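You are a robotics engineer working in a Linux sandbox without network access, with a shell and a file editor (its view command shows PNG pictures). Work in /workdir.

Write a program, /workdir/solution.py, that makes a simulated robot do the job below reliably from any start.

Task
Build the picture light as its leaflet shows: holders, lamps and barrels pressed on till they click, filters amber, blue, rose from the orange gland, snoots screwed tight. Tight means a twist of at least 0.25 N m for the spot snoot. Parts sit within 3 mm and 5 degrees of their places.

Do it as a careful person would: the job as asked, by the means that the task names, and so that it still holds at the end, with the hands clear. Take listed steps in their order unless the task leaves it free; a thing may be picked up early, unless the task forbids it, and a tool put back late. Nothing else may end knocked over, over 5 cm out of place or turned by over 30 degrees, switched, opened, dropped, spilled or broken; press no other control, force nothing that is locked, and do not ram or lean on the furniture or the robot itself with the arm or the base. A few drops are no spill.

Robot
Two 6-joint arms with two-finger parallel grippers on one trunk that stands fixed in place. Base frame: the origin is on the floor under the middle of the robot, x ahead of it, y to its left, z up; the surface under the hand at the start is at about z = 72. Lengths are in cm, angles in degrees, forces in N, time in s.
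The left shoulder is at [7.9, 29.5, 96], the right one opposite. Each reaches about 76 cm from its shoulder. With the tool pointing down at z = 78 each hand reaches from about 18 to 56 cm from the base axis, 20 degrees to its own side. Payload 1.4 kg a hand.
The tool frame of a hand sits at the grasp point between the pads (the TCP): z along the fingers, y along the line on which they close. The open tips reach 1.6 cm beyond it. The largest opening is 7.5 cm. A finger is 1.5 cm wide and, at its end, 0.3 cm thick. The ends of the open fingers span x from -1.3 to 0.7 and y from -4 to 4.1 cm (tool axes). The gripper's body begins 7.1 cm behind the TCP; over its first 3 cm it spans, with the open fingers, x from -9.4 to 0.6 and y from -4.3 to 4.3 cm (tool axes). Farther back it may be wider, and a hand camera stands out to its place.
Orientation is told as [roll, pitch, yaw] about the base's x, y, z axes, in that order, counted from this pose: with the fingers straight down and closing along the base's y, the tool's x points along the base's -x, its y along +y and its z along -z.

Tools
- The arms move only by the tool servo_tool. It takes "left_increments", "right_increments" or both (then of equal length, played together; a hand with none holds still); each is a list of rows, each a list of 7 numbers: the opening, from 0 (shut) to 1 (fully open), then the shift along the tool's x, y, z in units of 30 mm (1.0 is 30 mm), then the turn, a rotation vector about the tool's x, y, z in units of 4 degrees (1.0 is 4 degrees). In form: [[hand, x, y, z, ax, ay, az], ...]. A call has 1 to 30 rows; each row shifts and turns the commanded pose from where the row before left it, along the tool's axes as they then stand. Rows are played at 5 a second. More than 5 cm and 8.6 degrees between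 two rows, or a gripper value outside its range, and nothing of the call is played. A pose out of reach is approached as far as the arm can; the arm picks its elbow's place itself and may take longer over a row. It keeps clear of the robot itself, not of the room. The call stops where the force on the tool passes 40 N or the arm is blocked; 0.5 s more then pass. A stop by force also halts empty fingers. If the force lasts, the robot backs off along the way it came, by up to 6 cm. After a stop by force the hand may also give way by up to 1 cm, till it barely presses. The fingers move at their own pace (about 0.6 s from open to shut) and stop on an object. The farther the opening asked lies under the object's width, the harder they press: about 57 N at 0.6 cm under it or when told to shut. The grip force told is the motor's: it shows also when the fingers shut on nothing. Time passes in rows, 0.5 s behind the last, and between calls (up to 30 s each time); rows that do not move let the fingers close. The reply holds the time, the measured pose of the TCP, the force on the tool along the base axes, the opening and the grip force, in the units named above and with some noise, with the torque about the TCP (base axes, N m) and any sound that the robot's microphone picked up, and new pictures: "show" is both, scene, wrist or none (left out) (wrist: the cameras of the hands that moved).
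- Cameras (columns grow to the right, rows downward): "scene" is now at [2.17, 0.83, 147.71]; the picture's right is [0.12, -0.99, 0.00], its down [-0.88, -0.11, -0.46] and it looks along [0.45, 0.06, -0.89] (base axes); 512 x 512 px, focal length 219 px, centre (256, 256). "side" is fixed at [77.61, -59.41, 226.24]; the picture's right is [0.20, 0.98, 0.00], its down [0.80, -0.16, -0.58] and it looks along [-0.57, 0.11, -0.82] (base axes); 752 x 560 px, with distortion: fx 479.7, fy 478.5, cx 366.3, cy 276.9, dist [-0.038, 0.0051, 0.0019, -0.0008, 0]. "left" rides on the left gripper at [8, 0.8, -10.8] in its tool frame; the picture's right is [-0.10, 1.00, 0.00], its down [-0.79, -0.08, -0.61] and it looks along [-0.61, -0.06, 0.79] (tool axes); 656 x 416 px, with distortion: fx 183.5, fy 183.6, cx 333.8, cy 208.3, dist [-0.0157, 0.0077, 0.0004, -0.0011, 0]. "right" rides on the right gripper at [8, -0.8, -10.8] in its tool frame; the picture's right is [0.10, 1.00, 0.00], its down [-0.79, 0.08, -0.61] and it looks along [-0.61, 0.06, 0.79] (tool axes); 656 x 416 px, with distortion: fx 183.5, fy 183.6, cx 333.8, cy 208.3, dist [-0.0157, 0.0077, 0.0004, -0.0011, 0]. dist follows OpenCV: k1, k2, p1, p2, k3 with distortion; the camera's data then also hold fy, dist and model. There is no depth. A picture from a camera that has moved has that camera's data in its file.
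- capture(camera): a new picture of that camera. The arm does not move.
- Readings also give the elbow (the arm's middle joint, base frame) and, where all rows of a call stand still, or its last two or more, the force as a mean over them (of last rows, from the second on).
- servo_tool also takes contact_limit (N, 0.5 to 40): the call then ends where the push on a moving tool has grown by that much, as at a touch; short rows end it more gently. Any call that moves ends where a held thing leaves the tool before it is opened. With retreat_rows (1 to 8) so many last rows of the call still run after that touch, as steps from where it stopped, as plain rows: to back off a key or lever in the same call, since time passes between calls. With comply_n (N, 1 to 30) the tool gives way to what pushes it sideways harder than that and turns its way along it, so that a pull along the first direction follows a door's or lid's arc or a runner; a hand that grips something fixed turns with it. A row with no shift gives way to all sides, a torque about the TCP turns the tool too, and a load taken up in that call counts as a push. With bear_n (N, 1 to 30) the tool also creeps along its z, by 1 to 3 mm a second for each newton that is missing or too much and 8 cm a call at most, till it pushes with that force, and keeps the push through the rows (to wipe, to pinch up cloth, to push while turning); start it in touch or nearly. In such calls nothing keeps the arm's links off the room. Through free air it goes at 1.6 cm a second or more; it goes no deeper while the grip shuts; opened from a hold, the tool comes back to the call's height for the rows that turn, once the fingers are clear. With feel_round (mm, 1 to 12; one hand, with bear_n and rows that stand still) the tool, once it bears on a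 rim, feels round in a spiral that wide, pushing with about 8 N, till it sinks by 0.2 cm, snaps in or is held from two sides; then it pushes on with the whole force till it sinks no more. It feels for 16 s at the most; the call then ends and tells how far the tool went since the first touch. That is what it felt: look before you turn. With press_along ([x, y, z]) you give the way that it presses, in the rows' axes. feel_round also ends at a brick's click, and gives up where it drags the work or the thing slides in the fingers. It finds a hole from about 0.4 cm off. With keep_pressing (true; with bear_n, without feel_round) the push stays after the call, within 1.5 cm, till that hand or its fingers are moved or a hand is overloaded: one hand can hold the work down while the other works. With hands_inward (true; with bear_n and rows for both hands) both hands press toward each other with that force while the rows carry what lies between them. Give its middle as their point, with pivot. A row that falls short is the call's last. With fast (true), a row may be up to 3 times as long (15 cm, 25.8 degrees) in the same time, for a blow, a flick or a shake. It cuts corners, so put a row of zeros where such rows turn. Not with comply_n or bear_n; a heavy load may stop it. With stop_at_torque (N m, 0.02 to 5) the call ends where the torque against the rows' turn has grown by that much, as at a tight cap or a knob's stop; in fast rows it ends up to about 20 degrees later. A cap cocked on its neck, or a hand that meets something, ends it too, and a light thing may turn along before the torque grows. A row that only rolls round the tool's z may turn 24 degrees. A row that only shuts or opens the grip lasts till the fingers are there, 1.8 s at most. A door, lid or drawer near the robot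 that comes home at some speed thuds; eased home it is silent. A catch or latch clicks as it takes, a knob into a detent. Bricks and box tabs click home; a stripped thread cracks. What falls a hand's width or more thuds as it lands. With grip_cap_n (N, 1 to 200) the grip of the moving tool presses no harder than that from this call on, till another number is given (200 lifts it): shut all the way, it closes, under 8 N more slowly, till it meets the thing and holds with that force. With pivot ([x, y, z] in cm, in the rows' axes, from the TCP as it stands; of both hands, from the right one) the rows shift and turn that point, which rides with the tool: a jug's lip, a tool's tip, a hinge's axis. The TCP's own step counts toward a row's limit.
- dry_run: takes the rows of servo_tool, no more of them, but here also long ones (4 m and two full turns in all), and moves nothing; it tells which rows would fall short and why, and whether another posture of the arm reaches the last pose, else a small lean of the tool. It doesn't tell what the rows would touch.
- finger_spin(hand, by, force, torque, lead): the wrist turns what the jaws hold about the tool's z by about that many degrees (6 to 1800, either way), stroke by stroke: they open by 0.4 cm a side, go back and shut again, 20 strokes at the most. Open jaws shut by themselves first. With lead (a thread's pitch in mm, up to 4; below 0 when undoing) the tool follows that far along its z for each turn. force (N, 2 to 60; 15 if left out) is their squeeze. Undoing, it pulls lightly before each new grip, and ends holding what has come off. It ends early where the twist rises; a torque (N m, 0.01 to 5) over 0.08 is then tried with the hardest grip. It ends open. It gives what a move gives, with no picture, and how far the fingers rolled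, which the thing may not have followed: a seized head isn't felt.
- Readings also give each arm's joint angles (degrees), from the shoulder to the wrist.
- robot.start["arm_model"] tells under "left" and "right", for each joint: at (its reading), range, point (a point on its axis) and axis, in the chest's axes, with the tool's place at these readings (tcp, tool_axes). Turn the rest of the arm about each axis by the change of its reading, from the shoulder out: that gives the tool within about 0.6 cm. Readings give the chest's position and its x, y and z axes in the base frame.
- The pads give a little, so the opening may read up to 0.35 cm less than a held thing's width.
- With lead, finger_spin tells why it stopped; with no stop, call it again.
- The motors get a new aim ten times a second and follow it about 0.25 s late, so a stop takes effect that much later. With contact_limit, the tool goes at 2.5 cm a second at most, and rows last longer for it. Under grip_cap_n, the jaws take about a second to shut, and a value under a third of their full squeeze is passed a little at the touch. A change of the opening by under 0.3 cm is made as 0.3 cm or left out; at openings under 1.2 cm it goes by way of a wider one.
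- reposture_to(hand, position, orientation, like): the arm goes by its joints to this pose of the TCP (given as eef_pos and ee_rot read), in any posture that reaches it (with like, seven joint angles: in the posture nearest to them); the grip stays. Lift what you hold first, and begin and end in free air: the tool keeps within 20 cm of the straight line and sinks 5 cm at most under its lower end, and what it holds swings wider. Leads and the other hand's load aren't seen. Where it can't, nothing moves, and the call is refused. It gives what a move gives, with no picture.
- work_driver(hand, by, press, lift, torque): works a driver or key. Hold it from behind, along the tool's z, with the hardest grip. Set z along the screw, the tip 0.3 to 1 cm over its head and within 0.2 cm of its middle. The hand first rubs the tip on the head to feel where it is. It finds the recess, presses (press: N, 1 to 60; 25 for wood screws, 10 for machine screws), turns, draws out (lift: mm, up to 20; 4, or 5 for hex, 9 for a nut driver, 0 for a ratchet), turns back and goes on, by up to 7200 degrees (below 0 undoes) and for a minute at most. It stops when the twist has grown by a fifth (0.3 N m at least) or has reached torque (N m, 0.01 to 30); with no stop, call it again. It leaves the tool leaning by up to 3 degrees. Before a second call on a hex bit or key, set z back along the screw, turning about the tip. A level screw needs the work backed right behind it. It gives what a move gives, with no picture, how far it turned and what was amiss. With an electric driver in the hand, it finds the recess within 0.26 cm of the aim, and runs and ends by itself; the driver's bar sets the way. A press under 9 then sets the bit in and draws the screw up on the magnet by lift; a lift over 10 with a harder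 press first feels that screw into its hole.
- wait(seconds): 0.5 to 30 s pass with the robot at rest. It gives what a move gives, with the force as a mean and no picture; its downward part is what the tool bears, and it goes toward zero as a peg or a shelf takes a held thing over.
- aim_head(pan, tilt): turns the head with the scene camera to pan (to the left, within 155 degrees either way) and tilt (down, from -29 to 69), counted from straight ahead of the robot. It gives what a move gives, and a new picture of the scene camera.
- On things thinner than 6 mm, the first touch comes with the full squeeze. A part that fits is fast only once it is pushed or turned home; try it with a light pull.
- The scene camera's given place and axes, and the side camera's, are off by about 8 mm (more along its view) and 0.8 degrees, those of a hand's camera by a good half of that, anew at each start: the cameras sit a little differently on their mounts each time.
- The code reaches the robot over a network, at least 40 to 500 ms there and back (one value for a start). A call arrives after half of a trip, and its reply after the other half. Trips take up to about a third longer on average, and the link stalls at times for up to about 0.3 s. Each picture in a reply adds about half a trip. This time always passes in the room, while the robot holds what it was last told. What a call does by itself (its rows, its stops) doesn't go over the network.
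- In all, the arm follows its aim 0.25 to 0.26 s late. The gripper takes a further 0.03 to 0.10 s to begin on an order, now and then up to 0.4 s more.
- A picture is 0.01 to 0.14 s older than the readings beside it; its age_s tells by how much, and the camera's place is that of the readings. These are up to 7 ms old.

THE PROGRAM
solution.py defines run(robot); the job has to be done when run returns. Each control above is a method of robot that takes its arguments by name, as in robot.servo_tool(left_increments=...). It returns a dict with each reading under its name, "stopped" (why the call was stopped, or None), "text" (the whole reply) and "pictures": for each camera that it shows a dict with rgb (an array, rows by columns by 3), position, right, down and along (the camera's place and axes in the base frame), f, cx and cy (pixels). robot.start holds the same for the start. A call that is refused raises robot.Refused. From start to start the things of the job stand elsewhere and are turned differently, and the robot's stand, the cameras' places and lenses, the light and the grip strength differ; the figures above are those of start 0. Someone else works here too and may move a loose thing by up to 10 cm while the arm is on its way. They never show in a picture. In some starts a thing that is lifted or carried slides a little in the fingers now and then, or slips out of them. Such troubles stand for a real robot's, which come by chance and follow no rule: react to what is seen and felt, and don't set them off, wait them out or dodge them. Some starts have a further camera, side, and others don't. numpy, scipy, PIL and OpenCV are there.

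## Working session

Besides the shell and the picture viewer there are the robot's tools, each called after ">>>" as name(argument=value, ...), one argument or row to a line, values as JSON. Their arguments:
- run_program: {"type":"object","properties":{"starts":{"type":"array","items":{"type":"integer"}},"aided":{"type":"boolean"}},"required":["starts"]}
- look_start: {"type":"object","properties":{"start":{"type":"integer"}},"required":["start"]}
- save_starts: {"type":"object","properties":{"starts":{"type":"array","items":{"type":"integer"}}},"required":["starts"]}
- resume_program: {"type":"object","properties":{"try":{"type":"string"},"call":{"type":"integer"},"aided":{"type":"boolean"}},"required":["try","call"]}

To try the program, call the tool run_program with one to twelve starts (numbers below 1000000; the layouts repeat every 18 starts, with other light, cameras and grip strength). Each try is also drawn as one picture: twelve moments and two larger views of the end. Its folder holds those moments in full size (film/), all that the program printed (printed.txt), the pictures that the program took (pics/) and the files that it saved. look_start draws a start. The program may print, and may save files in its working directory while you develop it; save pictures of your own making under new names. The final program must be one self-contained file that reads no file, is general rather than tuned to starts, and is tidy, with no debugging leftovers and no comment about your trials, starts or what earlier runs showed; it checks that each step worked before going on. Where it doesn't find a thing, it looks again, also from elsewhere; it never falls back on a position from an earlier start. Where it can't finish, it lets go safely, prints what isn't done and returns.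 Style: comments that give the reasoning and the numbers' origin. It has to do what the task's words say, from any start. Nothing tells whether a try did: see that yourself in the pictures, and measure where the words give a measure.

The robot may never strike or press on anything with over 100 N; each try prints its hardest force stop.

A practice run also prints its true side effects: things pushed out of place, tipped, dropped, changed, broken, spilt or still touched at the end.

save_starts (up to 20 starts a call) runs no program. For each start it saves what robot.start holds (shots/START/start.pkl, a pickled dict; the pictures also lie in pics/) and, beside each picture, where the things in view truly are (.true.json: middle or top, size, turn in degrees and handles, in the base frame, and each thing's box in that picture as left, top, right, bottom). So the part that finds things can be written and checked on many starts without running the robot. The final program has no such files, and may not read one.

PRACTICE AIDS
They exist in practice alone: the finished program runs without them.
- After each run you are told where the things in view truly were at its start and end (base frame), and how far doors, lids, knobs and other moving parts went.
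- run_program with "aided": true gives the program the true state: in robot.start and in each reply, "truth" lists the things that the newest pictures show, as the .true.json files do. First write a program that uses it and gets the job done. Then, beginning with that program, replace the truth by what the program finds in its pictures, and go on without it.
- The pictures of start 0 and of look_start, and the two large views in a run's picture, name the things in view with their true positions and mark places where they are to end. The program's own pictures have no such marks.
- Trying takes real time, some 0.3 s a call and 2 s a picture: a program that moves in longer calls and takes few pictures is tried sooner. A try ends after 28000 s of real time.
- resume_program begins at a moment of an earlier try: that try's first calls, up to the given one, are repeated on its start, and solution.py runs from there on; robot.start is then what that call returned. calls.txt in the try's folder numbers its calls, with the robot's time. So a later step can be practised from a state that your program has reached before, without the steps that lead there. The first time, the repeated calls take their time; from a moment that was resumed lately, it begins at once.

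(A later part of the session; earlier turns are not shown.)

```bash
cd /workdir/dev/src; cat 00_head.py 25_shapes.py 27_hand.py 40_arm.py 45_motion.py 48_travel.py 55_bench.py
```

```text
"""Build the three-spot picture light with two soft arms and their hand cameras."""
from collections import namedtuple
from contextlib import suppress
from functools import cached_property
from itertools import islice, permutations, product

import cv2
import numpy as np
from scipy.optimize import linprog
from scipy.signal import fftconvolve
from scipy.spatial import ConvexHull
from scipy.spatial.transform import Rotation



# All sizes were measured by fitting these models to close pictures of the parts.
TABLE_TOP, BOARD_TOP, BAR_HEIGHT, PITCH = 72.0, 73.2, 2.6, 11.0


def rack(x, width, slot_length, slot_width):
    slots = [block(slot_length, slot_width, 0.05, 2, HOLE, at=(x, y - 0.38)) for y in (-9.42, 0, 9.42)]
    return block(width, 25.8, 0, 1.12, RACK, holes=slots, at=(x, -0.38))


def filter_shape(colour):
    return [cylinder(4.0, 0, 0.6, colour), cylinder(4.7, 0.6, 1.4, colour)]


SHAPES = {
    "board": [block(79.7, 31.75, -1.2, 0, WOOD), rack(34.5, 6.0, 4.15, 1.78), rack(-25.97, 3.92, 1.76, 1.13)],
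    "desk": [block(91, 39.5, -2, -1.19, TABLE, at=(1, -1.75)), block(14, 48, -2, -1.2, MAT, at=(50.5, 2.5))],
    "feeder": [block(12, 11.8, -1.2, 6.2, MAT), block(6, 9, 6.2, 6.3, WHITE, at=(0, -3.85))],
    "stamp": [block(4.4, 5.6, -1.2, 1.2, WOOD)], "pastels": [block(4.8, 8.5, -1.2, 1, MAT, WHITE)],
    "leaflet": [Solid([(x, y + back, z) for x in (-21.25, 21.25) for y, z in ((0, -1.1), (16, 25.3)) for back in (0, 0.1)], WHITE)],
    "gland": [block(1.6, 1.3, 0.65, 1.95, GLAND, at=(-17.3, 0))],
    "bar": [block(33, 6.8, 0, BAR_HEIGHT, GREY, WHITE,
                  [block(4.08, 1.69, 1.4, 3, HOLE, at=(x, 0)) for x in (-PITCH, 0, PITCH)])],
    "holder": [block(4.0, 1.5, 0, 1.2, BLACK), block(5.2, 2.5, 1.2, 2.5, BLACK), cylinder(1.4, 2.5, 4, METAL),
               cylinder(5, 4, 5, BLACK), cylinder(4.05, 5, 5.95, WHITE, holes=[block(1.72, 1.0, 5, 7, HOLE)])],
    "lamp": [block(1.58, 1.0, 0.4, 1.0, WHITE), cylinder(2.2, 0.99, 1, DULL),
             drum([(2.2, 1), (3.15, 2.2), (3.45, 3.2), (3.45, 3.49)], METAL),
             cylinder(3.05, 3.2, 3.5, WHITE), cylinder(0.85, 3.2, 3.51, LED),
             *(block(0.12, 0.12, 0, 0.4, METAL, at=(x, 0)) for x in (-0.265, 0.265))],
    "barrel": [cylinder(5, 0, 4.95, WHITE, holes=[cylinder(4.25, -1, 6, HOLE)])],
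    "amber": filter_shape(AMBER), "blue": filter_shape(BLUE), "rose": filter_shape(ROSE),
    "snoot": [drum([(5.73, 0), (5.73, 2), (4.7, 2.4)], BLACK,
                   holes=[cylinder(4.1, -1, 5, BLACK), cylinder(5.2, -1, 1.8, BLACK)]),
              cylinder(4.7, 2.4, 3.6, BLACK, holes=[cylinder(4.1, -1, 5, BLACK)])]}
# From afar the lamp's bright rim is too thin to tell from its face, and inside the tubes it is too dark to see the floor.
FAR_SHAPES = {
    **SHAPES,
    "lamp": [SHAPES["lamp"][0], SHAPES["lamp"][4], drum([(2.2, 1), (3.15, 2.2), (3.45, 3.2), (3.45, 3.5)], METAL, WHITE)],
    "barrel": [cylinder(5, 0, 4.95, WHITE, holes=[cylinder(4.25, -1, 2.4, HOLE), cylinder(4.25, 2.5, 6, HOLE)])],
    "snoot": [drum([(5.73, 0), (5.73, 2), (4.7, 2.4)], BLACK), cylinder(4.7, 2.4, 3.6, BLACK)]}
# A lamp that lies on its face mirrors the floor all round.
FACE_DOWN = [[SHAPES["lamp"][0], cylinder(2.2, 0.99, 1, GREY), drum([(2.2, 1), (3.15, 2.2), (3.45, 3.2), (3.45, 3.5)], floor)]
             for floor in (TABLE, WOOD)]


def as_seen(kind, frame, shapes=SHAPES):
    face_down = kind == "lamp" and frame[2, 2] < -0.9
    return Thing(kind, frame, FACE_DOWN[int(frame[2, 3] - 3.5 > BOARD_TOP - 0.6)] if face_down else shapes[kind])

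FULL_OPENING = 7.5
FINGER = np.array([(0.7, 0, 1.6), (-0.9, 0, 1.6), (0.7, 0.35, 1.6), (-0.9, 0.35, 1.6),
                   (0.7, 0, -7), (0.7, 2.4, -6), (-8, 0, -7), (-8, 2.4, -7)])
HAND_BODY = [block(10, 9.6, -10.1, -7.1, HAND, at=(-4.4, 0)), block(6.4, 6.4, -20, -10, HAND, at=(-4.4, 0)),
             block(3, 3.6, -13.4, -9.8, HAND, at=(8.6, 0)), block(9, 2, -13.6, -11.6, HAND, at=(3, 0))]


def hand_solids(width):
    return [Solid((FINGER + [0, width / 2, 0]) * [1, side, 1], HAND) for side in (-1, 1)] + HAND_BODY


def outline(solids, spacing):
    """Points along the edges of the solids."""
    points = [np.linspace(first, last, int(np.linalg.norm(last - first) / spacing) + 2)
              for solid in solids for first, last in solid.edge_ends]
    points = np.concatenate(points)
    return points[np.sort(np.unique(np.round(points / (0.25 * spacing)), axis=0, return_index=True)[1])]


FINGER_POINTS = outline([Solid(FINGER, HAND)], 1.5)
# Besides the edges, the body's face between the fingers, which a part could poke into.
BODY_POINTS = np.concatenate([outline(HAND_BODY, 3.0), [(x, y, -7.1) for x in (-6, -3) for y in (-1.6, 1.6)]])


def finger_points(width):
    finger = FINGER_POINTS + [0, width / 2, 0]
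    return np.concatenate([finger, finger * [1, -1, 1]])


def hand_points(width):
    return np.concatenate([finger_points(width), BODY_POINTS])


# The upper arm, forearm and wrist, each in the frame of the joint that it follows.
LIMBS = {1: [block(8, 9, -4, 30, HAND)],
         2: [block(31, 8, -3, 10, HAND, at=(12.5, 0))],
         3: [block(8, 9, -11, 4, HAND)],
         4: [block(9, 7, -6, 4, HAND)]}
LIMB_BALLS = {2: np.array([[16, 0, 6], [20, 0, 6]]), 3: np.array([[0, 0, 0], [0, 0, -4]]), 4: np.zeros((1, 3))}

# ---------------------------------------------------------------------------
# The arms: what the readings truly mean
# ---------------------------------------------------------------------------

# The true joints differ from the read ones by an offset, found anew at each start, and by
# two small terms that belong to the build (fitted to camera poses): a sag under the weight
# that a joint carries, in degrees per N m, and a share of the joint's lag behind its aim.
SAG = np.array([0, 0.05, -0.08, 0.5, 1.4, 0])
PLAY = np.array([-0.35, -0.08, -0.05, -0.08, -0.15, -0.1])
LINK_WEIGHTS = np.array([14.7, 9.8, 4.4, 3.9, 7.8])  # N


def sag(base, joints):
    frames = joint_frames(base, joints)
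    at = [frame[:3, 3] for frame in frames]
    middles = np.array([(at[1] + at[2]) / 2, (at[2] + at[3]) / 2, at[3], at[4], at[5] + 6.5 * frames[6][:3, 2]])
    torques = [np.cross(middles[max(k - 1, 0):] - at[k], -Z).T @ LINK_WEIGHTS[max(k - 1, 0):]
               @ frames[k][:3, axis] / 100 for k, axis in enumerate(JOINT_AXES)]
    return SAG * torques


def read_pose(reply, side):
    rotation = Rotation.from_euler("xyz", reply[side + "_ee_rot"], degrees=True).as_matrix()
    return pose(reply[side + "_eef_pos"], rotation @ FINGERS_DOWN)


class State:
    """An arm's readings at one moment."""

    def __init__(self, side, base, reply, aim):
        self.read = read_pose(reply, side)
        self.joints = backward(base, self.read)
        self.lag = np.zeros(6) if aim is None else backward(base, aim) - self.joints
        self.bend = sag(base, self.joints) + PLAY * np.clip(self.lag, -1, 1)
        self.width, self.grip = reply[side + "_width"], reply[side + "_grip_force"]
        self.force = np.array(reply.get(side + "_mean force", reply[side + "_contact_force"]))
        self.torque = np.array(reply[side + "_torque"])


class ArmModel:
    """One arm's geometry with its errors: joint offsets, the camera's mounting, the stand."""

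    # Usual size and spread of the errors (cm and degrees), fitted to pictures of the bar.
    USUAL = np.array([0] * 12 + [0, 0, -0.5, 0, -0.7, 0])
    SPREAD = np.array([1.5, 0.5, 1, 2, 2, 2.2] + [0.4] * 3 + [0.3] * 3 + [0.2, 0.25, 0.3, 0.25, 0.25, 0.01])

    def __init__(self, side, start):
        self.side = side
        swing_axis, shoulder = start["arm_model"][side]["point"][:2]
        self.given_base = pose(np.round(start["chest position"], 1) + [*swing_axis[:2], shoulder[2]])
        picture = start["pictures"][side]
        axes = Rotation.from_matrix(np.stack([picture[k] for k in ("right", "down", "along")], 1))
        self.given_mount = inverse(read_pose(start, side)) @ pose(picture["position"], axes.as_matrix())
        self.adopt(self.USUAL)

    def adopt(self, errors):
        self.errors = errors
        self.mount, self.base = nudged(self.given_mount, errors[6:12]), nudged(self.given_base, errors[12:])

    def true_pose(self, state):
        return forward(self.base, state.joints + state.bend + self.errors[:6])

# How far a joint that has slid comes to rest short of its aim (degrees), and the motors'
# springs (N m a degree). Both were measured; the springs by pressing on the board.
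FRICTION = np.array([0.33, 1.2, 1.0, 0.65, 0.6, 0.65])
SPRINGS = np.radians([80, 80, 80, 10, 10, 10])


class Trouble(Exception):
    """A step did not go as planned; the caller looks again and plans anew."""


class Arm(ArmModel):
    """An arm that is told true poses: it allows for the readings' errors and for friction."""

    def __init__(self, robot, side):
        super().__init__(side, robot.start)
        self.robot, self.aim, self.opening, self.other, self.held = robot, None, FULL_OPENING, None, None
        self.outward, self.clicks = 1 if side == "left" else -1, 0
        self.task, self.failed = None, []  # the tool pose that it now works at, and those where work failed
        # Friction varies, so it is learnt in use: for steady sliding, and for the wrist's small steps.
        self.friction, self.lags = FRICTION.copy(), FRICTION.copy()
        self.read(robot.start)

    def read(self, reply):
        self.reply, self.state = reply, State(self.side, self.given_base, reply, self.aim)

    @property
    def joints(self):
        return self.state.joints + self.state.bend + self.errors[:6]

    @property
    def tool(self):
        return forward(self.base, self.joints)

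    def call(self, control, **arguments):
        try:
            reply = getattr(self.robot, control)(**arguments)
        except self.robot.Refused as refusal:
            raise Trouble(str(refusal)) from refusal
        self.clicks += "snap" in reply["text"]
        self.read(reply)
        self.other.read(reply)
        return reply

    def forget_aim(self):
        """Where the commanded pose is not known, make it the read one."""
        self.aim = self.state.read
        with suppress(Trouble):
            self.call("reposture_to", hand=self.side, position=self.reply[self.side + "_eef_pos"],
                      orientation=self.reply[self.side + "_ee_rot"])

    def trust(self, view):
        """Shift the model so that it has the hand where this fitted view has it."""
        self.base = view.tool @ inverse(self.true_pose(view.state)) @ self.base

    def lead(self, joints, point, force):
        """How far ahead to aim the joints to press at a point with this force (or each of several)."""
        return np.degrees(force @ jacobian(self.base, joints, point)[..., :3, :]) / 100 / SPRINGS

    def aims_along(self, path, stride, push=0.0):
        """The angles to command so that the true joints go through the path's corners."""
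        corners = [self.joints, *path]
        steps = [corners[0]]
        for first, last in zip(corners, corners[1:]):
            tools = forward(self.base, np.linspace(first, last, 9))
            length = np.linalg.norm(np.diff(tools[:, :3, 3], axis=0), axis=1).max()
            angle = np.linalg.norm(to_vector(tools[1:, :3, :3] @ inverse(tools[:-1])[:, :3, :3]), axis=1).max()
            count = int(np.ceil(8 * max(length / stride, angle / (2 * stride), 1e-3)))
            steps.extend(np.linspace(first, last, count + 1)[1:])
        aims, ahead, resting = [], np.zeros(6), steps[0]
        for step in steps[1:]:
            # A joint that is to move is aimed ahead by its friction; the others rest.
            moving = np.abs(step - resting) > 0.1
            ahead = np.where(moving, self.friction * np.sign(step - resting), ahead)
            resting = np.where(moving, step, resting)
            lead = ahead + self.lead(step, forward(self.base, step)[:3, 3], -push * Z)
            aims.append(step - self.errors[:6] - sag(self.base, step) - PLAY * np.clip(lead, -1, 1) + lead)
        return np.array(aims)

    def row(self, first, last):
        step = inverse(first) @ last
        return np.r_[self.opening / FULL_OPENING, step[:3, 3] / 3, to_vector(step[:3, :3]) / 4].tolist()

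    def allows(self, path, push=0.0):
        """Ask the robot whether it would go this way and push at its end, or stop short of its own body."""
        aims = self.aims_along(path, 4.0)
        if push:
            aims = np.r_[aims, aims[-1] + np.outer(np.linspace(0.25, 1, 4), self.lead(path[-1], forward(self.base, path[-1])[:3, 3], -push * Z))]
        chosen = np.unique(np.linspace(0, len(aims) - 1, 30).round().astype(int))
        poses = [self.aim, *forward(self.given_base, aims[chosen])]
        rows = [self.row(first, last) for first, last in zip(poses, poses[1:])]
        return "fall short" not in self.robot.dry_run(**{self.side + "_increments": rows})["text"]

    def send(self, aims, rest, **options):
        """Command these angles one after the other, then rest some rows for the arm to settle."""
        poses = [self.aim]
        for aim in forward(self.given_base, np.reshape(aims, (-1, 6))):
            first, step = poses[-1], inverse(poses[-1]) @ aim
            # A row may be 5 cm and 8.6 degrees long.
            count = int(max(np.linalg.norm(step[:3, 3]) / 4.8, np.linalg.norm(to_vector(step[:3, :3])) / 8.4)) + 1
            poses += [between(first, aim, (k + 1) / count) for k in range(count)]
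        poses += poses[-1:] * rest
        for first in range(0, len(poses) - 1, 30):
            batch = poses[first:first + 31]
            rows = [self.row(before, after) for before, after in zip(batch, batch[1:])]
            try:
                self.aim = batch[-1]
                reply = self.call("servo_tool", **{self.side + "_increments": rows}, **options)
            except Trouble:
                self.aim = batch[0]
                raise
            if reply["stopped"] or "out of reach" in reply["text"]:
                # Either leaves the commanded poses of both arms elsewhere than they were sent.
                self.forget_aim()
                self.other.forget_aim()
                raise Trouble(reply["stopped"] or "a pose was out of reach")
        return reply

    def follow(self, path, stride=4.0, rest=3, push=0.0, **options):
        """Go through these true joint angles, `stride` cm a row."""
        return self.send(self.aims_along(path, stride, push), rest, **options)

    def line_to(self, *goals):
        """The joints along straight lines from the tool through the goals."""
        tools = [self.tool]
        for goal in goals:
            first, step = tools[-1], inverse(tools[-1]) @ goal
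            count = int(max(np.linalg.norm(step[:3, 3]) / 1.5, np.linalg.norm(to_vector(step[:3, :3])) / 7)) + 1
            tools += [between(first, goal, (k + 1) / count) for k in range(count)]
        path = backward(self.base, np.array(tools[1:]))
        if joint_room(path).min() < -4:
            raise Trouble("a straight way leaves the arm's reach")
        # The wrist works at about the shoulder's height, so going up or down hardly takes the
        # elbow, which then sticks and jumps. It stays at rest, or else it turns early and steadily.
        start, change = self.joints[2], path[-1, 2] - self.joints[2]
        for elbows in (np.full(len(path), start), start + change * np.minimum(np.linspace(0, 1.5, len(path) + 1)[1:], 1)):
            steady = np.array([with_elbow(self.base, joints, elbow) for joints, elbow in zip(path, elbows)])
            leans = np.abs((steady - path)[:, 1:4].sum(1))
            if leans[-1] < 2.5 and leans.max() < 6 and joint_room(steady).min() > -4:
                return list(steady)
        return list(path)

    def come_down(self, path, **options):
        """Follow a way down and tell how far the TCP ends off it.

        The faster a joint goes, the further it overshoots, so the shoulder always keeps one pace.
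        """
        before, goal = forward(self.base, path[-2:])[:, :3, 3]
        stride = 1.45 * np.linalg.norm(goal - before) / max(abs(path[-1][1] - path[-2][1]), 1e-3)
        self.follow(path, np.clip(stride, 0.5, 1.1), **options)
        return self.tool[:3, 3] - goal

    def wiggle(self, point, sideways, inwards=0.0):
        """Bear on the point with 5 N while a side force goes twice round, so that a ring slides off a rim."""
        outwards = unit((point - self.base[:3, 3]) * [1, 1, 0])
        circle = np.r_[np.full(16, sideways), 0][:, None] * (turn(2, 45 * np.arange(1, 18)) @ outwards)
        forces = np.minimum(np.arange(1, 18) / 3, 1)[:, None] * (circle - inwards * outwards - 5 * Z)
        self.send(self.state.joints + self.lead(self.joints, point, forces), 2)

    def grip(self, opening):
        self.opening = min(opening, FULL_OPENING)
        try:
            self.send([], 4)
        except Trouble:  # the hand was wedged off its aim, and is now aimed where it stands
            self.send([], 4)

    def view(self):
        return View(self, self.robot.capture(camera=self.side)["pictures"][self.side], self.state)


def leaning(arm, place, lean, yaw):
    """The tool at a place, turned by yaw and leaning away from the arm's base."""
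    out = turn(2, heading(place - arm.base[:3, 3]))
    return pose(place, out @ turn(1, -lean) @ out.T @ turn(2, yaw) @ FINGERS_DOWN)

def surroundings(board):
    """What stands round the board, as generous blocks in the board's frame."""
    return [Thing("bench", board.frame, [block(40, 120, -8, 32, UNKNOWN, at=(-69, 0))]),
            Thing("twine", board.frame, [block(16, 14, -1.2, 16, UNKNOWN, at=(58, 31))])]


# The two leaflets lean back behind the board: their places in its frame, give or take 4 cm, and
# a solid that takes in one of them with all that is behind it and 8 mm to spare.
LEAFLETS = [pose([x, 22, 0]) for x in (-21.75, 22.75)]
LEAFLET_ROOM = [Solid([(x, y, z) for x in (-23.5, 23.5) for y, z in ((-0.9, -1.2), (15.6, 26.2), (30, 26.2), (30, -1.2))], UNKNOWN)]


def unseen_leaflet(board, place):
    return Thing("leaflet", board.frame @ shifted(place, -4 * Y), LEAFLET_ROOM)


# The robot aims a hand no nearer to its beam and its arms' feet than these boxes let these balls
# come (centre in the tool frame, radius). They fit what dry_run answers to within 0.7 cm.
TRUNK = Thing("trunk", pose(), [block(32, 86, 79.3, 85.5, HAND), *(block(21.6, 8, 80, 100.5, HAND, at=(0, y)) for y in (-29.5, 29.5))])
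HAND_BALLS = np.array([[8.8, 0, -12, 1.8], [-4.4, 0, -17.3, 3.5], *(
    [x, side * y, z, radius] for side in (-1, 1) for x, y, z, radius in (
        (-0.1, 3.6, 0.8, 1.5), (-1.2, 4, -5, 3.1), (-7.6, 4.2, -6.2, 2.9), (9.8, 2.3, -12.8, 0.1)))])


def trunk_room(arm, joints):
    frames = joint_frames(arm.given_base, joints - arm.errors[:6])
    centres = np.concatenate([apply(frames[6], HAND_BALLS[:, :3]), apply(frames[3], X[None])], -2)
    beyond = np.array([np.maximum(box.corners.min(0) - centres, centres - box.corners.max(0)) for box in TRUNK.solids])
    return (np.linalg.norm(np.maximum(beyond, 0), axis=-1) - np.r_[HAND_BALLS[:, 3], 5.8]).min((0, -1))


def limbs(arm):
    frames = joint_frames(arm.base, arm.joints)
    held = [arm.held.at(frames[6] @ arm.held.grip)] if arm.held else []
    return [Thing("hand", frames[6], hand_solids(arm.state.width)), *held,
            *(Thing("arm", frames[k], solids) for k, solids in LIMBS.items())]


def arm_room(arm, joints, width, things, carried=np.zeros((0, 3)), enough=3.0):
    """The room that the arm has at these joints, with carried points given in the tool frame."""
    frames = joint_frames(arm.base, joints)
    points = apply(frames[6], np.concatenate([hand_points(width), carried]))
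    balls = np.concatenate([apply(frames[k], centres) for k, centres in LIMB_BALLS.items()], -2)
    radii = np.r_[np.zeros(points.shape[-2]), np.full(balls.shape[-2], 4.5)]
    return clearance(np.concatenate([points, balls], -2), things, radii, enough)


def route(arm, goal, things, carried=np.zeros((0, 3))):
    """Corners of a short way to the goal joints that keeps clear of the things."""
    start, width = arm.joints, max(arm.state.width, arm.opening)
    ends = arm_room(arm, np.array([start, goal]), width, things, carried)

    def margin(corners):
        """How fast the room grows along the way from either end, till it is 2.5 cm."""
        steps = np.concatenate([np.linspace(first, last, int(np.abs(last - first).max() / 2.5) + 2)
                                for first, last in zip(corners, corners[1:])])
        if trunk_room(arm, steps).min() < min(trunk_room(arm, steps[[0, -1]]).min() - 0.3, 1):
            return -np.inf
        places, rooms = forward(arm.base, steps)[:, :3, 3], arm_room(arm, steps, width, things, carried)
        gone = np.linalg.norm(places[:, None] - places[[0, -1]], axis=-1) + 1e-3
        growth = np.max((rooms[:, None] - ends + 0.2) / gone, 1)
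        return growth[rooms < 2.5].min(initial=np.inf)

    def tucked(joints, share):
        return joints + share * (np.array([joints[0], 0, 100, 55, 0, joints[5]]) - joints)

    def detours(joints):
        """Ways out from one end: none, tucked in, raised by the shoulder, or straight up."""
        ups = list(backward(arm.base, shifted(forward(arm.base, joints), np.outer([5, 10, 15], Z))))
        ways = [[], *([tucked(joints, share)] for share in (0.3, 0.6, 1)),
                *([joints + degrees * np.array([0, -1, 0.3, 0.5, 0, 0])] for degrees in (8, 16, 28)),
                ups[:1], ups[:2], ups, [ups[0], tucked(ups[0], 0.6)], [*ups[:2], tucked(ups[1], 0.6)]]
        return [way for way in ways if all(joint_room(corner) >= min(joint_room(joints), 0) for corner in way)]

    ways = [[start, *first, *last[::-1], goal] for first in detours(start) for last in detours(goal)]
    ways.sort(key=lambda way: np.abs(np.diff(way, axis=0) * [1, 1, 1, 0.6, 0.6, 0.5]).max(1).sum())
    # The shortest way that gets clear briskly; failing that, the one that gets clear best.
    tight, refusals = [], 0
    for way in ways:
        growth = margin(way)
        if growth >= 0.3 and refusals < 12:
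            if arm.allows(way[1:]):
                return way[1:]
            refusals += 1
        elif 0 < growth < 0.3:
            tight.append((growth, way))
    for _, way in sorted(tight, key=lambda pair: -pair[0])[:4]:
        if arm.allows(way[1:]):
            return way[1:]
    raise Trouble("no clear way leads there")


def viewpoints(arm, target, distance, lean, yaw):
    """Joints that show the target in the clear part of the picture, nearest to the wish first."""
    leans, yaws, extra = (grid.ravel() for grid in np.meshgrid(
        np.arange(-20, 81, 10), np.arange(-130, 131, 10), [0, 4, 9]))
    axes = turn(2, yaws) @ turn(1, -leans) @ FINGERS_DOWN
    # 16 degrees off the fingers' direction, the target shows 45 rows above their tips.
    sight = arm.given_mount[:3, 3] + np.outer(distance + extra, turn(1, -16) @ Z)
    joints = backward(arm.base, pose(target - (axes @ sight[..., None])[..., 0], axes))
    cost = np.abs(leans - lean) + 0.5 * np.abs(yaws - yaw) + 4 * extra
    order = np.argsort(cost, kind="stable")
    return joints[order[joint_room(joints[order]) > 3]]

# ---------------------------------------------------------------------------
# What is known of the bench, and moving among the things on it
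# ---------------------------------------------------------------------------

class Bench:
    """The arms, the bar with what is built on it, and the loose parts."""

    def __init__(self, robot):
        self.arms = left, right = Arm(robot, "left"), Arm(robot, "right")
        left.other, right.other = right, left
        self.calibration = Calibration(self.arms)
        self.bar, self.board = self.calibration.bar, self.calibration.board
        self.table = Thing("table", pose(), [block(90, 200, 64, TABLE_TOP, TABLE, at=(50, 0))])
        self.stations = [{}, {}, {}]  # for each slot of the bar, its parts by kind
        self.loose = []
        self.neighbours = []  # other people's things, between which a part may have fallen
        self.around = []  # what else must not be touched
        self.bar_lost = False
        self.last_place = None  # where a part that goes missing was last known to be

    @property
    def built(self):
        return [part for station in self.stations for part in station.values()]

    @property
    def missing(self):
        """The kinds of the parts whose places are not known, one entry for each part."""
        known = [part.kind for part in (*self.built, *self.loose, *(arm.held for arm in self.arms if arm.held))]
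        return [kind for kind in KINDS for _ in range((1 if kind in FILTERS else 3) - known.count(kind))]

    def lose(self, part):
        self.loose.remove(part)
        self.last_place = part.middle

    def scene(self, *but):
        """All that the cameras are expected to see, but for the things named."""
        things = [self.table, self.board, self.bar, *self.built, *self.loose, *self.neighbours, TRUNK]
        return [thing for thing in things if not any(thing is other for other in but)]

    def obstacles(self, arm):
        return [*self.scene(), *self.around, *limbs(arm.other)]

    def move(self, arm, joints, rest=3):
        """Take the arm, with what it holds, round everything to these joints."""
        carried = np.zeros((0, 3)) if arm.held is None else apply(arm.held.grip, arm.held.corners[::3])
        arm.follow(route(arm, joints, self.obstacles(arm), carried), 4.0 if arm.held is None else 3.0, rest)

    def travel(self, arm, joints):
        self.clear_away(arm.other)
        self.move(arm, joints)

    def clear_away(self, arm):
        """Park the arm at its own side, high enough for the other one to pass."""
        parked = np.array([25.0 * arm.outward, -22, 106, 75, 0, 0])
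        if np.abs(arm.joints - parked).max() > 6:
            arm.adopt(arm.errors)
            self.move(arm, parked, rest=0)

    def look_at(self, arm, target, distance, lean, yaw):
        """A picture of the target from about the wished side, or None if there is no way to take one."""
        if not arm.other.held:
            self.clear_away(arm.other)
        arm.adopt(arm.errors)
        choices = viewpoints(arm, np.array(target, float), distance, lean, yaw)[:200]
        roomy = (arm_room(arm, choices, FULL_OPENING, self.obstacles(arm)) >= 2.5) & (trunk_room(arm, choices) > 1)
        eyes = (forward(arm.base, choices) @ arm.mount)[:, :3, 3]
        roomy &= cast(np.array(target, float), unit(eyes - target), [TRUNK])[0] > np.linalg.norm(eyes - target, axis=1)
        for joints in choices[roomy][:4]:
            try:
                self.move(arm, joints)
                return arm.view()
            except Trouble:
                continue
        return None
```

```bash
cd /workdir/dev/src; cat 70_handling.py 77_screw.py
```

```text
# ---------------------------------------------------------------------------
# Taking a part and putting it down
# ---------------------------------------------------------------------------

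LYING = (0.6, 0.6, 0.05, 0.3, 0.3, 8)  # how far a resting part may be off where it was seen


def stand_up(bench):
    """Set all that is built upright on the bar."""
    for slot, station in enumerate(bench.stations):
        for kind, part in station.items():
            part.frame = seat_of(bench, kind, slot)


def see_held(bench, view, fresh=False):
    """Measure how the held part sits in the fingers. Tells whether it shows there.

    One picture hardly tells the distance. So a part fresh from the board is taken to be at
    the height that it had there, and later it is taken to slide only downwards.
    """
    held = view.arm.held
    axes = turn(2, heading(view.tool[:3, 1]) - 90)
    fits = []
    for sunk, swung in [(0, 0), (0, 0), (0.5, 0), (1, 0), *((sunk, swung) for sunk in (0, 0.6) for swung in (-24, -12, 12, 24))]:
        # The grasp tells the part's tilt better than a picture does, so at first it is kept.
        spread = ((0.3, 0.3, 0.03) if fresh else (0.02, 0.1, 0.3)) + ((2, 2, 3) if fits else (0.2, 0.4, 1 + 2 * fresh))
        held.frame = shifted(view.tool @ pose(rotation=turn(1, swung)) @ held.grip, -sunk * Z)
        pivot = pose((held.frame @ held.hold.frame)[:3, 3], axes)
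        share = fit_things([view], [held], bench.scene(), spread, (5, 4, 3, 2, 1.5), pivot)
        fits.append((share + 0.15 * (not fits) + 0.08 * (len(fits) == 1), inverse(view.tool) @ held.frame))
        if len(fits) > 1 and max(fit[0] for fit in fits) > 0.7:
            break
    note("held", held.kind, np.round([fit[0] for fit in fits], 2), "lean", lean_of(max(fits, key=lambda fit: fit[0])[1]).round(1), "moved", max(fits, key=lambda fit: fit[0])[1][:3, 3] - held.grip[:3, 3])
    share, grip = max(fits, key=lambda fit: fit[0])
    held.grip = grip if share > 0.35 else held.grip
    held.frame = view.tool @ held.grip
    return share > 0.35


def find_bar(bench, views, reach):
    """Fit the bar anew within this reach, with all that is built on it. Returns how well it shows."""
    bar, others = bench.bar, bench.scene(bench.bar, *bench.built)
    guesses = [bar.at(bar.frame @ pose(rotation=turn(2, yaw))) for yaw in np.arange(-3 * reach, 3.1 * reach, 1.5)]
    score, guess = best_guesses(views, guesses, others, lattice(reach, 0.1 + 0.015 * reach))[0]
    bar.frame = guess.frame
    stand_up(bench)
    fit_things(views, [bar], bench.scene(), (0.3, 0.3, 0.001, 0.001, 0.001, 1), (4, 3, 2, 1.5))
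    stand_up(bench)
    return score


def fit_to_bar(bench, view):
    """Correct the view by the bar, which stands loose and may have slid. Returns the share of it that fits."""
    held = [view.arm.held] if view.arm.held else []
    share = fit_camera(view, [bench.bar], bench.scene() + held)[0]
    if share < 0.8:
        before, camera = bench.bar.frame, view.camera
        view.place()
        find_bar(bench, [view], 1.5)
        anew = fit_camera(view, [bench.bar], bench.scene() + held)[0]
        note("bar slid?", round(share, 2), round(anew, 2), bench.bar.frame[:2, 3] - before[:2, 3], to_vector(bench.bar.frame[:3, :3] @ before[:3, :3].T))
        if anew > max(share + 0.1, 0.5):
            return anew
        bench.bar.frame = before
        stand_up(bench)
        view.place(camera)
    return share


def look_round(bench, arm, fresh=False):
    """A picture from where the arm is, by which its model and its hold are set right."""
    view = arm.view()
    if arm.held:
        see_held(bench, view, fresh)
    shares = fit_camera(view, [bench.bar, bench.board], [*bench.scene(), *filter(None, [arm.held])])
    note("round", shares)
    bench.bar_lost |= shares[0] < 0.25
    arm.trust(view)
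    return view


def plug_turn(view, lamp):
    """How clearly the lamp's plug shows (0.2 to 0.7 if it does), and how far it is turned.

    The plug is a light oblong on a darker ground, at its place within the reflector's rim. The
    reflector's highlight has far more contrast, so only the directions of the edges count.
    """
    slopes = view.slopes.mean(-1)
    directions = slopes / np.hypot(np.linalg.norm(slopes, axis=-1, keepdims=True), 0.03)
    middle = view.pixels(lamp.frame[:3, 3])
    shifts = lattice(16, 0.5)[:, None, :2]  # pixels: out here, the hands may be 1.4 cm off each other

    def match(solid, spin, polarity):
        """A score for each size and shift of the solid's outline."""
        thing = Thing("lamp", lamp.frame @ pose(rotation=turn(2, spin)), [solid])
        points, normals, _ = Edges.expected(view, thing, [], 1.5)
        pixels = view.pixels(apply(thing.frame, points))
        inwards = normals * np.sign(np.sum(normals * (pixels.mean(0) - pixels), 1))[:, None]
        found = np.array([cv2.remap(directions, np.float32(middle + size * (pixels - middle) + shifts), None, cv2.INTER_LINEAR)
                          for size in (0.92, 0.98, 1.04)])
        along = np.sum(found * inwards[:, ::-1] * [1, -1], -1)
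        return np.mean(polarity(np.sum(found * inwards, -1)) - np.abs(along), -1)

    rim = match(lamp.solids[2], 0, np.abs)
    scores = np.array([np.max(match(lamp.solids[0], spin, np.positive) + 0.5 * rim) for spin in range(0, 180, 3)])
    # The best turn must stand out from those more than 25 degrees off it.
    best, apart = scores.argmax(), wrapped(np.arange(60) - scores.argmax(), 60)
    near = np.maximum(scores - scores[best] + 0.06, 0) * (np.abs(apart) < 5)
    return scores[best] - scores[np.abs(apart) > 8].max(), 3 * (best + np.average(apart, weights=near))


def see_plug(bench, arm):
    """Hold the lamp out to the other camera, to learn how its plug is turned.

    The reflector hides the plug from above, and on the board it stands in its own shade.
    """
    lamp = arm.held
    # The plug points across to the other arm, where that can look at it within 20 degrees of its axis.
    across = turn(2, -80 * arm.outward) @ turn(1, -80) @ turn(2, np.arange(0, 360, 10))
    heights = np.array([91, 96, 101])
    choices = backward(arm.base, pose([38, 0, 0] + heights[:, None, None] * Z, across) @ inverse(lamp.grip))
    bench.clear_away(arm.other)
    roomy = (arm_room(arm, choices, arm.state.width, bench.obstacles(arm)) > 2.5) & (trunk_room(arm, choices) > 1)
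    merits = np.minimum(joint_room(choices), 12) - 0.5 * heights[:, None] - 0.03 * np.abs(choices - arm.joints).max(-1) - 99 * ~roomy
    bench.move(arm, choices[np.unravel_index(merits.argmax(), merits.shape)])
    lamp.frame = arm.tool @ lamp.grip
    for lean, yaw in ((70, 90), (60, 110), (60, 80)):
        view = bench.look_at(arm.other, lamp.frame[:3, 3], 16, lean, yaw * arm.outward)
        lead, spin = plug_turn(view, lamp) if view else (0, 0)
        note("plug", round(lead, 2), round(spin, 1), lamp.frame[:3, 3], view and angle_between(lamp.frame[:3, 3] - view.eye, lamp.frame[:3, 2]).round())
        if lead > 0.15:
            lamp.grip = lamp.grip @ pose(rotation=turn(2, spin))
            return
    raise Trouble("the lamp's plug does not show clearly")


def go_above(bench, arm, tool, height, push=2):
    """Travel to a height over the tool pose, and make sure that the robot would go on down."""
    arm.task = tool
    above = backward(arm.base, shifted(tool, height * Z))
    ready = with_elbow(arm.base, above, backward(arm.base, tool)[2])  # the elbow may then rest on the way down
    bench.travel(arm, ready if abs(np.sum((ready - above)[1:4])) < 4 and joint_room(ready) > 0 else above)
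    if not arm.allows(arm.line_to(tool), push):
        raise Trouble("the robot will not take its hand there")


def reach_for(arm, tool):
    """Bring the open hand down to the tool pose, again if it stops off it."""
    for _ in range(3):
        path = arm.line_to(shifted(tool, max(arm.tool[2, 3] - tool[2, 3] - 1.5, 2) * Z), tool)
        miss, last_step = arm.come_down(path, contact_limit=20), path[-1] - path[-2]
        note("reach", miss, "step", last_step, "lag", arm.state.lag, "lean", to_vector(arm.tool[:3, :3] @ tool[:3, :3].T))
        lags = np.clip(np.sign(last_step) * arm.state.lag, 0.6 * FRICTION, 1.3 * FRICTION)
        arm.friction += 0.5 * (np.abs(last_step) > 0.8) * (lags - arm.friction)
        if abs(miss[2]) < 0.2 and np.linalg.norm(miss) < 0.3:
            return
    if np.linalg.norm(miss) > 0.6:
        raise Trouble("the hand is held up on its way")


def least_likeness(part):
    """How well one picture must show a part at its known place. A lamp mirrors, and shows fainter."""
    return 0.33 if part.kind == "lamp" else 0.42


def recognise(bench, views, part, least_score):
    """Fit the part anew where it lies, give or take a centimetre. Tells whether it shows there."""
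    others, seen = [Thing("desk", bench.board.frame), *bench.scene(part)], as_seen(part.kind, part.frame)
    shifts = lattice(1, 0.08)
    scores = edge_match(views, seen, others, shifts) - 0.05 * np.linalg.norm(shifts, axis=1)
    seen.frame = shifted(seen.frame, shifts[scores.argmax()])
    round_and_upright = part.kind != "holder" and abs(part.frame[2, 2]) > 0.99
    fit_things(views, [seen], others, (*LYING[:5], 0.01 if round_and_upright else LYING[5]), (5, 4, 3, 2, 1.5))
    score = edge_match(views, seen, others, lattice(0.1 * (len(views) > 1), 0.1), apart=True)[0]
    note("seen", len(views), score.round(2), seen.frame[:3, 3] - part.frame[:3, 3], to_vector(seen.frame[:3, :3] @ part.frame[:3, :3].T))
    if score > least_score:
        part.frame = seen.frame
    return score > least_score


def look_again(bench, part, least_score):
    """Where the part did not show from above, something may have been in the way. If not, it counts as missing."""
    views = views_of(bench, part.middle, 19)
    if not views or not recognise(bench, views, part, least_score):
        bench.lose(part)
        raise Trouble(f"the {part.kind} is not where it was")


def take(bench, arm, part, hold, grip, least_score):
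    """Go to the part, see that it is still there, grasp it and lift it."""
    part.hold, part.tries, arm.opening = hold, 0, pick_opening(hold)
    go_above(bench, arm, part.frame @ inverse(grip), APPROACH)
    if not recognise(bench, [look_round(bench, arm)], part, least_score):
        look_again(bench, part, least_score)
        go_above(bench, arm, part.frame @ inverse(grip), APPROACH)
        look_round(bench, arm)
    reach_for(arm, part.frame @ inverse(grip))
    bench.lose(part)  # till it is safe in the fingers
    arm.grip(0)
    note("width", arm.state.width)
    if abs(arm.state.width - part.hold.width) > 0.45:
        raise Trouble(f"the fingers did not close on the {part.kind} as planned")
    # The fingers draw the part to their middle and square it to their faces.
    grip = inverse(arm.tool) @ part.frame
    centre = grip @ part.hold.frame
    squared = nudged(centre, np.r_[0, -centre[1, 3], 0, np.degrees(np.cross(centre[:3, 2], unit(centre[:3, 2] * [1, 0, 1])))])
    part.grip, arm.held = squared @ inverse(centre) @ grip, part
    arm.follow(arm.line_to(shifted(arm.tool, [0, 0, 4])), 1.5)
    arm.task = bench.last_place = None
    look_round(bench, arm, fresh=True)


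def let_go(arm):
    """Open the fingers a little and lift them off."""
    width, arm.held = arm.state.width, None
    arm.grip(width + 1.4)
    arm.follow(arm.line_to(shifted(arm.tool, APPROACH * Z)), 1.5)
    arm.task = None


def put_down(bench, arm, frame):
    part = arm.held
    go_above(bench, arm, frame @ inverse(part.grip), 4)
    look_round(bench, arm)
    tool = frame @ inverse(part.grip)
    miss = arm.come_down(arm.line_to(shifted(tool, Z), shifted(tool, -0.25 * Z)), contact_limit=20) - 0.25 * Z
    note("put down", miss)
    if miss[2] > 0.6:
        raise Trouble(f"something lies under the {part.kind}")
    part.frame = shifted(frame, miss * [1, 1, 0])
    part.frame = laid_flat(bench, part)
    bench.loose.append(part)
    let_go(arm)
    if not recognise(bench, [look_round(bench, arm)], part, least_likeness(part)):
        look_again(bench, part, least_likeness(part))


class Screwing:
    """Turns a snoot that sits on its barrel till it is tight.

    Its thread is right-handed and three turns long. A far snoot is reached only with the hand
    leaning, so the strokes go about the snoot's axis and not about the tool's.
    """

    HOLD = KINDS["snoot"].hold
    OPENING = HOLD.width + 1.4
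    TIGHT = 0.38  # N m over the twist of free turning: the 0.25 asked, and more than the reading's error

    def __init__(self, bench, slot):
        self.bench, self.snoot, self.free_twists = bench, bench.stations[slot]["snoot"], [0.09]
        stand_up(bench)
        swings, options = np.arange(-130, 131, 10), []
        for self.arm in bench.arms:
            for self.lean in range(-30, 51, 5):
                costs = cramp(bench, self.arm, self.tools(swings), self.OPENING, bench.stations[slot].values())
                # Long strokes are quicker. Their last 10 degrees are kept for drawing tight.
                options += [(costs[low:high + 1].max() + 30 / (high - low - 1), self.arm, self.lean, swings[high], swings[low + 1])
                            for low in range(len(swings)) for high in range(low + 3, min(low + 14, len(swings)))]
        cost, self.arm, self.lean, self.first, self.last = min(options, key=lambda option: option[0])
        note("sweep", round(cost, 1), self.arm.side, self.lean, self.first, self.last)
        if cost == np.inf:
            raise Trouble("no hand has room to turn the snoot")

    @property
    def outward(self):
        return heading(self.snoot.frame[:3, 3] - self.arm.base[:3, 3])

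    @property
    def swing(self):
        return wrapped(heading(self.arm.tool[:3, 1]) - 90 - self.outward)

    @property
    def twist(self):
        """What resists the turn about the snoot's axis, in N m."""
        state, lever = self.arm.state, self.arm.tool[:3, 3] - self.snoot.frame[:3, 3]
        return state.torque[2] + np.cross(lever, state.force)[2] / 100

    def tools(self, swings):
        return pose(self.snoot.frame[:3, 3] + 0.15 * Z) @ inverse(grip_at(self.HOLD, self.lean, self.outward + swings))

    def swing_to(self, goal, pace, **options):
        """Take the hand round the snoot, `pace` degrees a row."""
        swings = np.linspace(self.swing, goal, int(abs(goal - self.swing) / 7.5) + 2)[1:]
        self.arm.follow(list(backward(self.arm.base, self.tools(swings))), pace / 2, rest=2, **options)

    def grasp_at(self, swing):
        if self.arm.state.grip > 5:
            self.arm.grip(self.OPENING)
        self.swing_to(swing, 8)
        self.arm.grip(0)
        if abs(self.arm.state.width - self.HOLD.width) > 0.4:
            raise Trouble("the fingers did not close on the snoot")

    def draw_tight(self):
        """Turn on in small steps, and tell whether the twist comes."""
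        twists = []
        for goal in self.swing - 1.5 * np.arange(1, 8):
            self.swing_to(goal, 1.5, push=5)
            twists.append(self.twist - np.median(self.free_twists))
            if min(twists[-2:]) > self.TIGHT and len(twists) > 1:
                break
        note("draw", np.round(twists, 2), tr(self.arm, self.snoot.frame[:3, 3]))
        # Where the barrel turns along in its holder first, the twist stays lower.
        return np.mean(twists[-2:]) > 0.28

    def stroke(self):
        """One stroke clockwise. Tells whether the snoot then holds."""
        self.grasp_at(self.first)
        if self.snoot.turned < 150:  # it may still hang on the rim
            self.arm.wiggle(self.snoot.frame[:3, 3], 4.5)
        start, holds = self.swing, False
        while not holds and self.swing > self.last + 4:
            try:
                # A stop comes 0.25 s late, so the last half turn goes slowly.
                self.swing_to(self.last, 8 if self.snoot.turned + start - self.last < 950 else 2, push=5, stop_at_torque=0.2)
                self.free_twists.append(self.twist)
                break
            except Trouble:
                holds = self.draw_tight()
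        self.snoot.turned += start - self.swing
        note("stroke", round(self.snoot.turned), round(self.twist, 2), self.arm.state.force, tr(self.arm, self.snoot.frame[:3, 3]))
        return holds

    def undo(self):
        while self.snoot.turned > -60:
            self.grasp_at(self.last)
            self.swing_to(self.first, 8, stop_at_torque=0.8)
            self.snoot.turned -= self.first - self.last

    def tighten(self):
        """Turn the snoot till it is tight, for four turns at most."""
        arm, holds, limit = self.arm, False, self.snoot.turned + 1440
        arm.opening = FULL_OPENING
        go_above(self.bench, arm, self.tools(self.first), APPROACH)
        look_round(self.bench, arm)
        reach_for(arm, self.tools(self.first))
        while not holds and self.snoot.turned < limit:
            holds = self.stroke()
        if holds and self.snoot.turned < 800:  # it has jammed askew
            self.undo()
            holds = False
        self.snoot.fast = holds
        with suppress(Trouble):
            self.swing_to(self.swing + 1, 1)
        let_go(arm)
        if not holds:
            raise Trouble("the snoot did not come tight")
```

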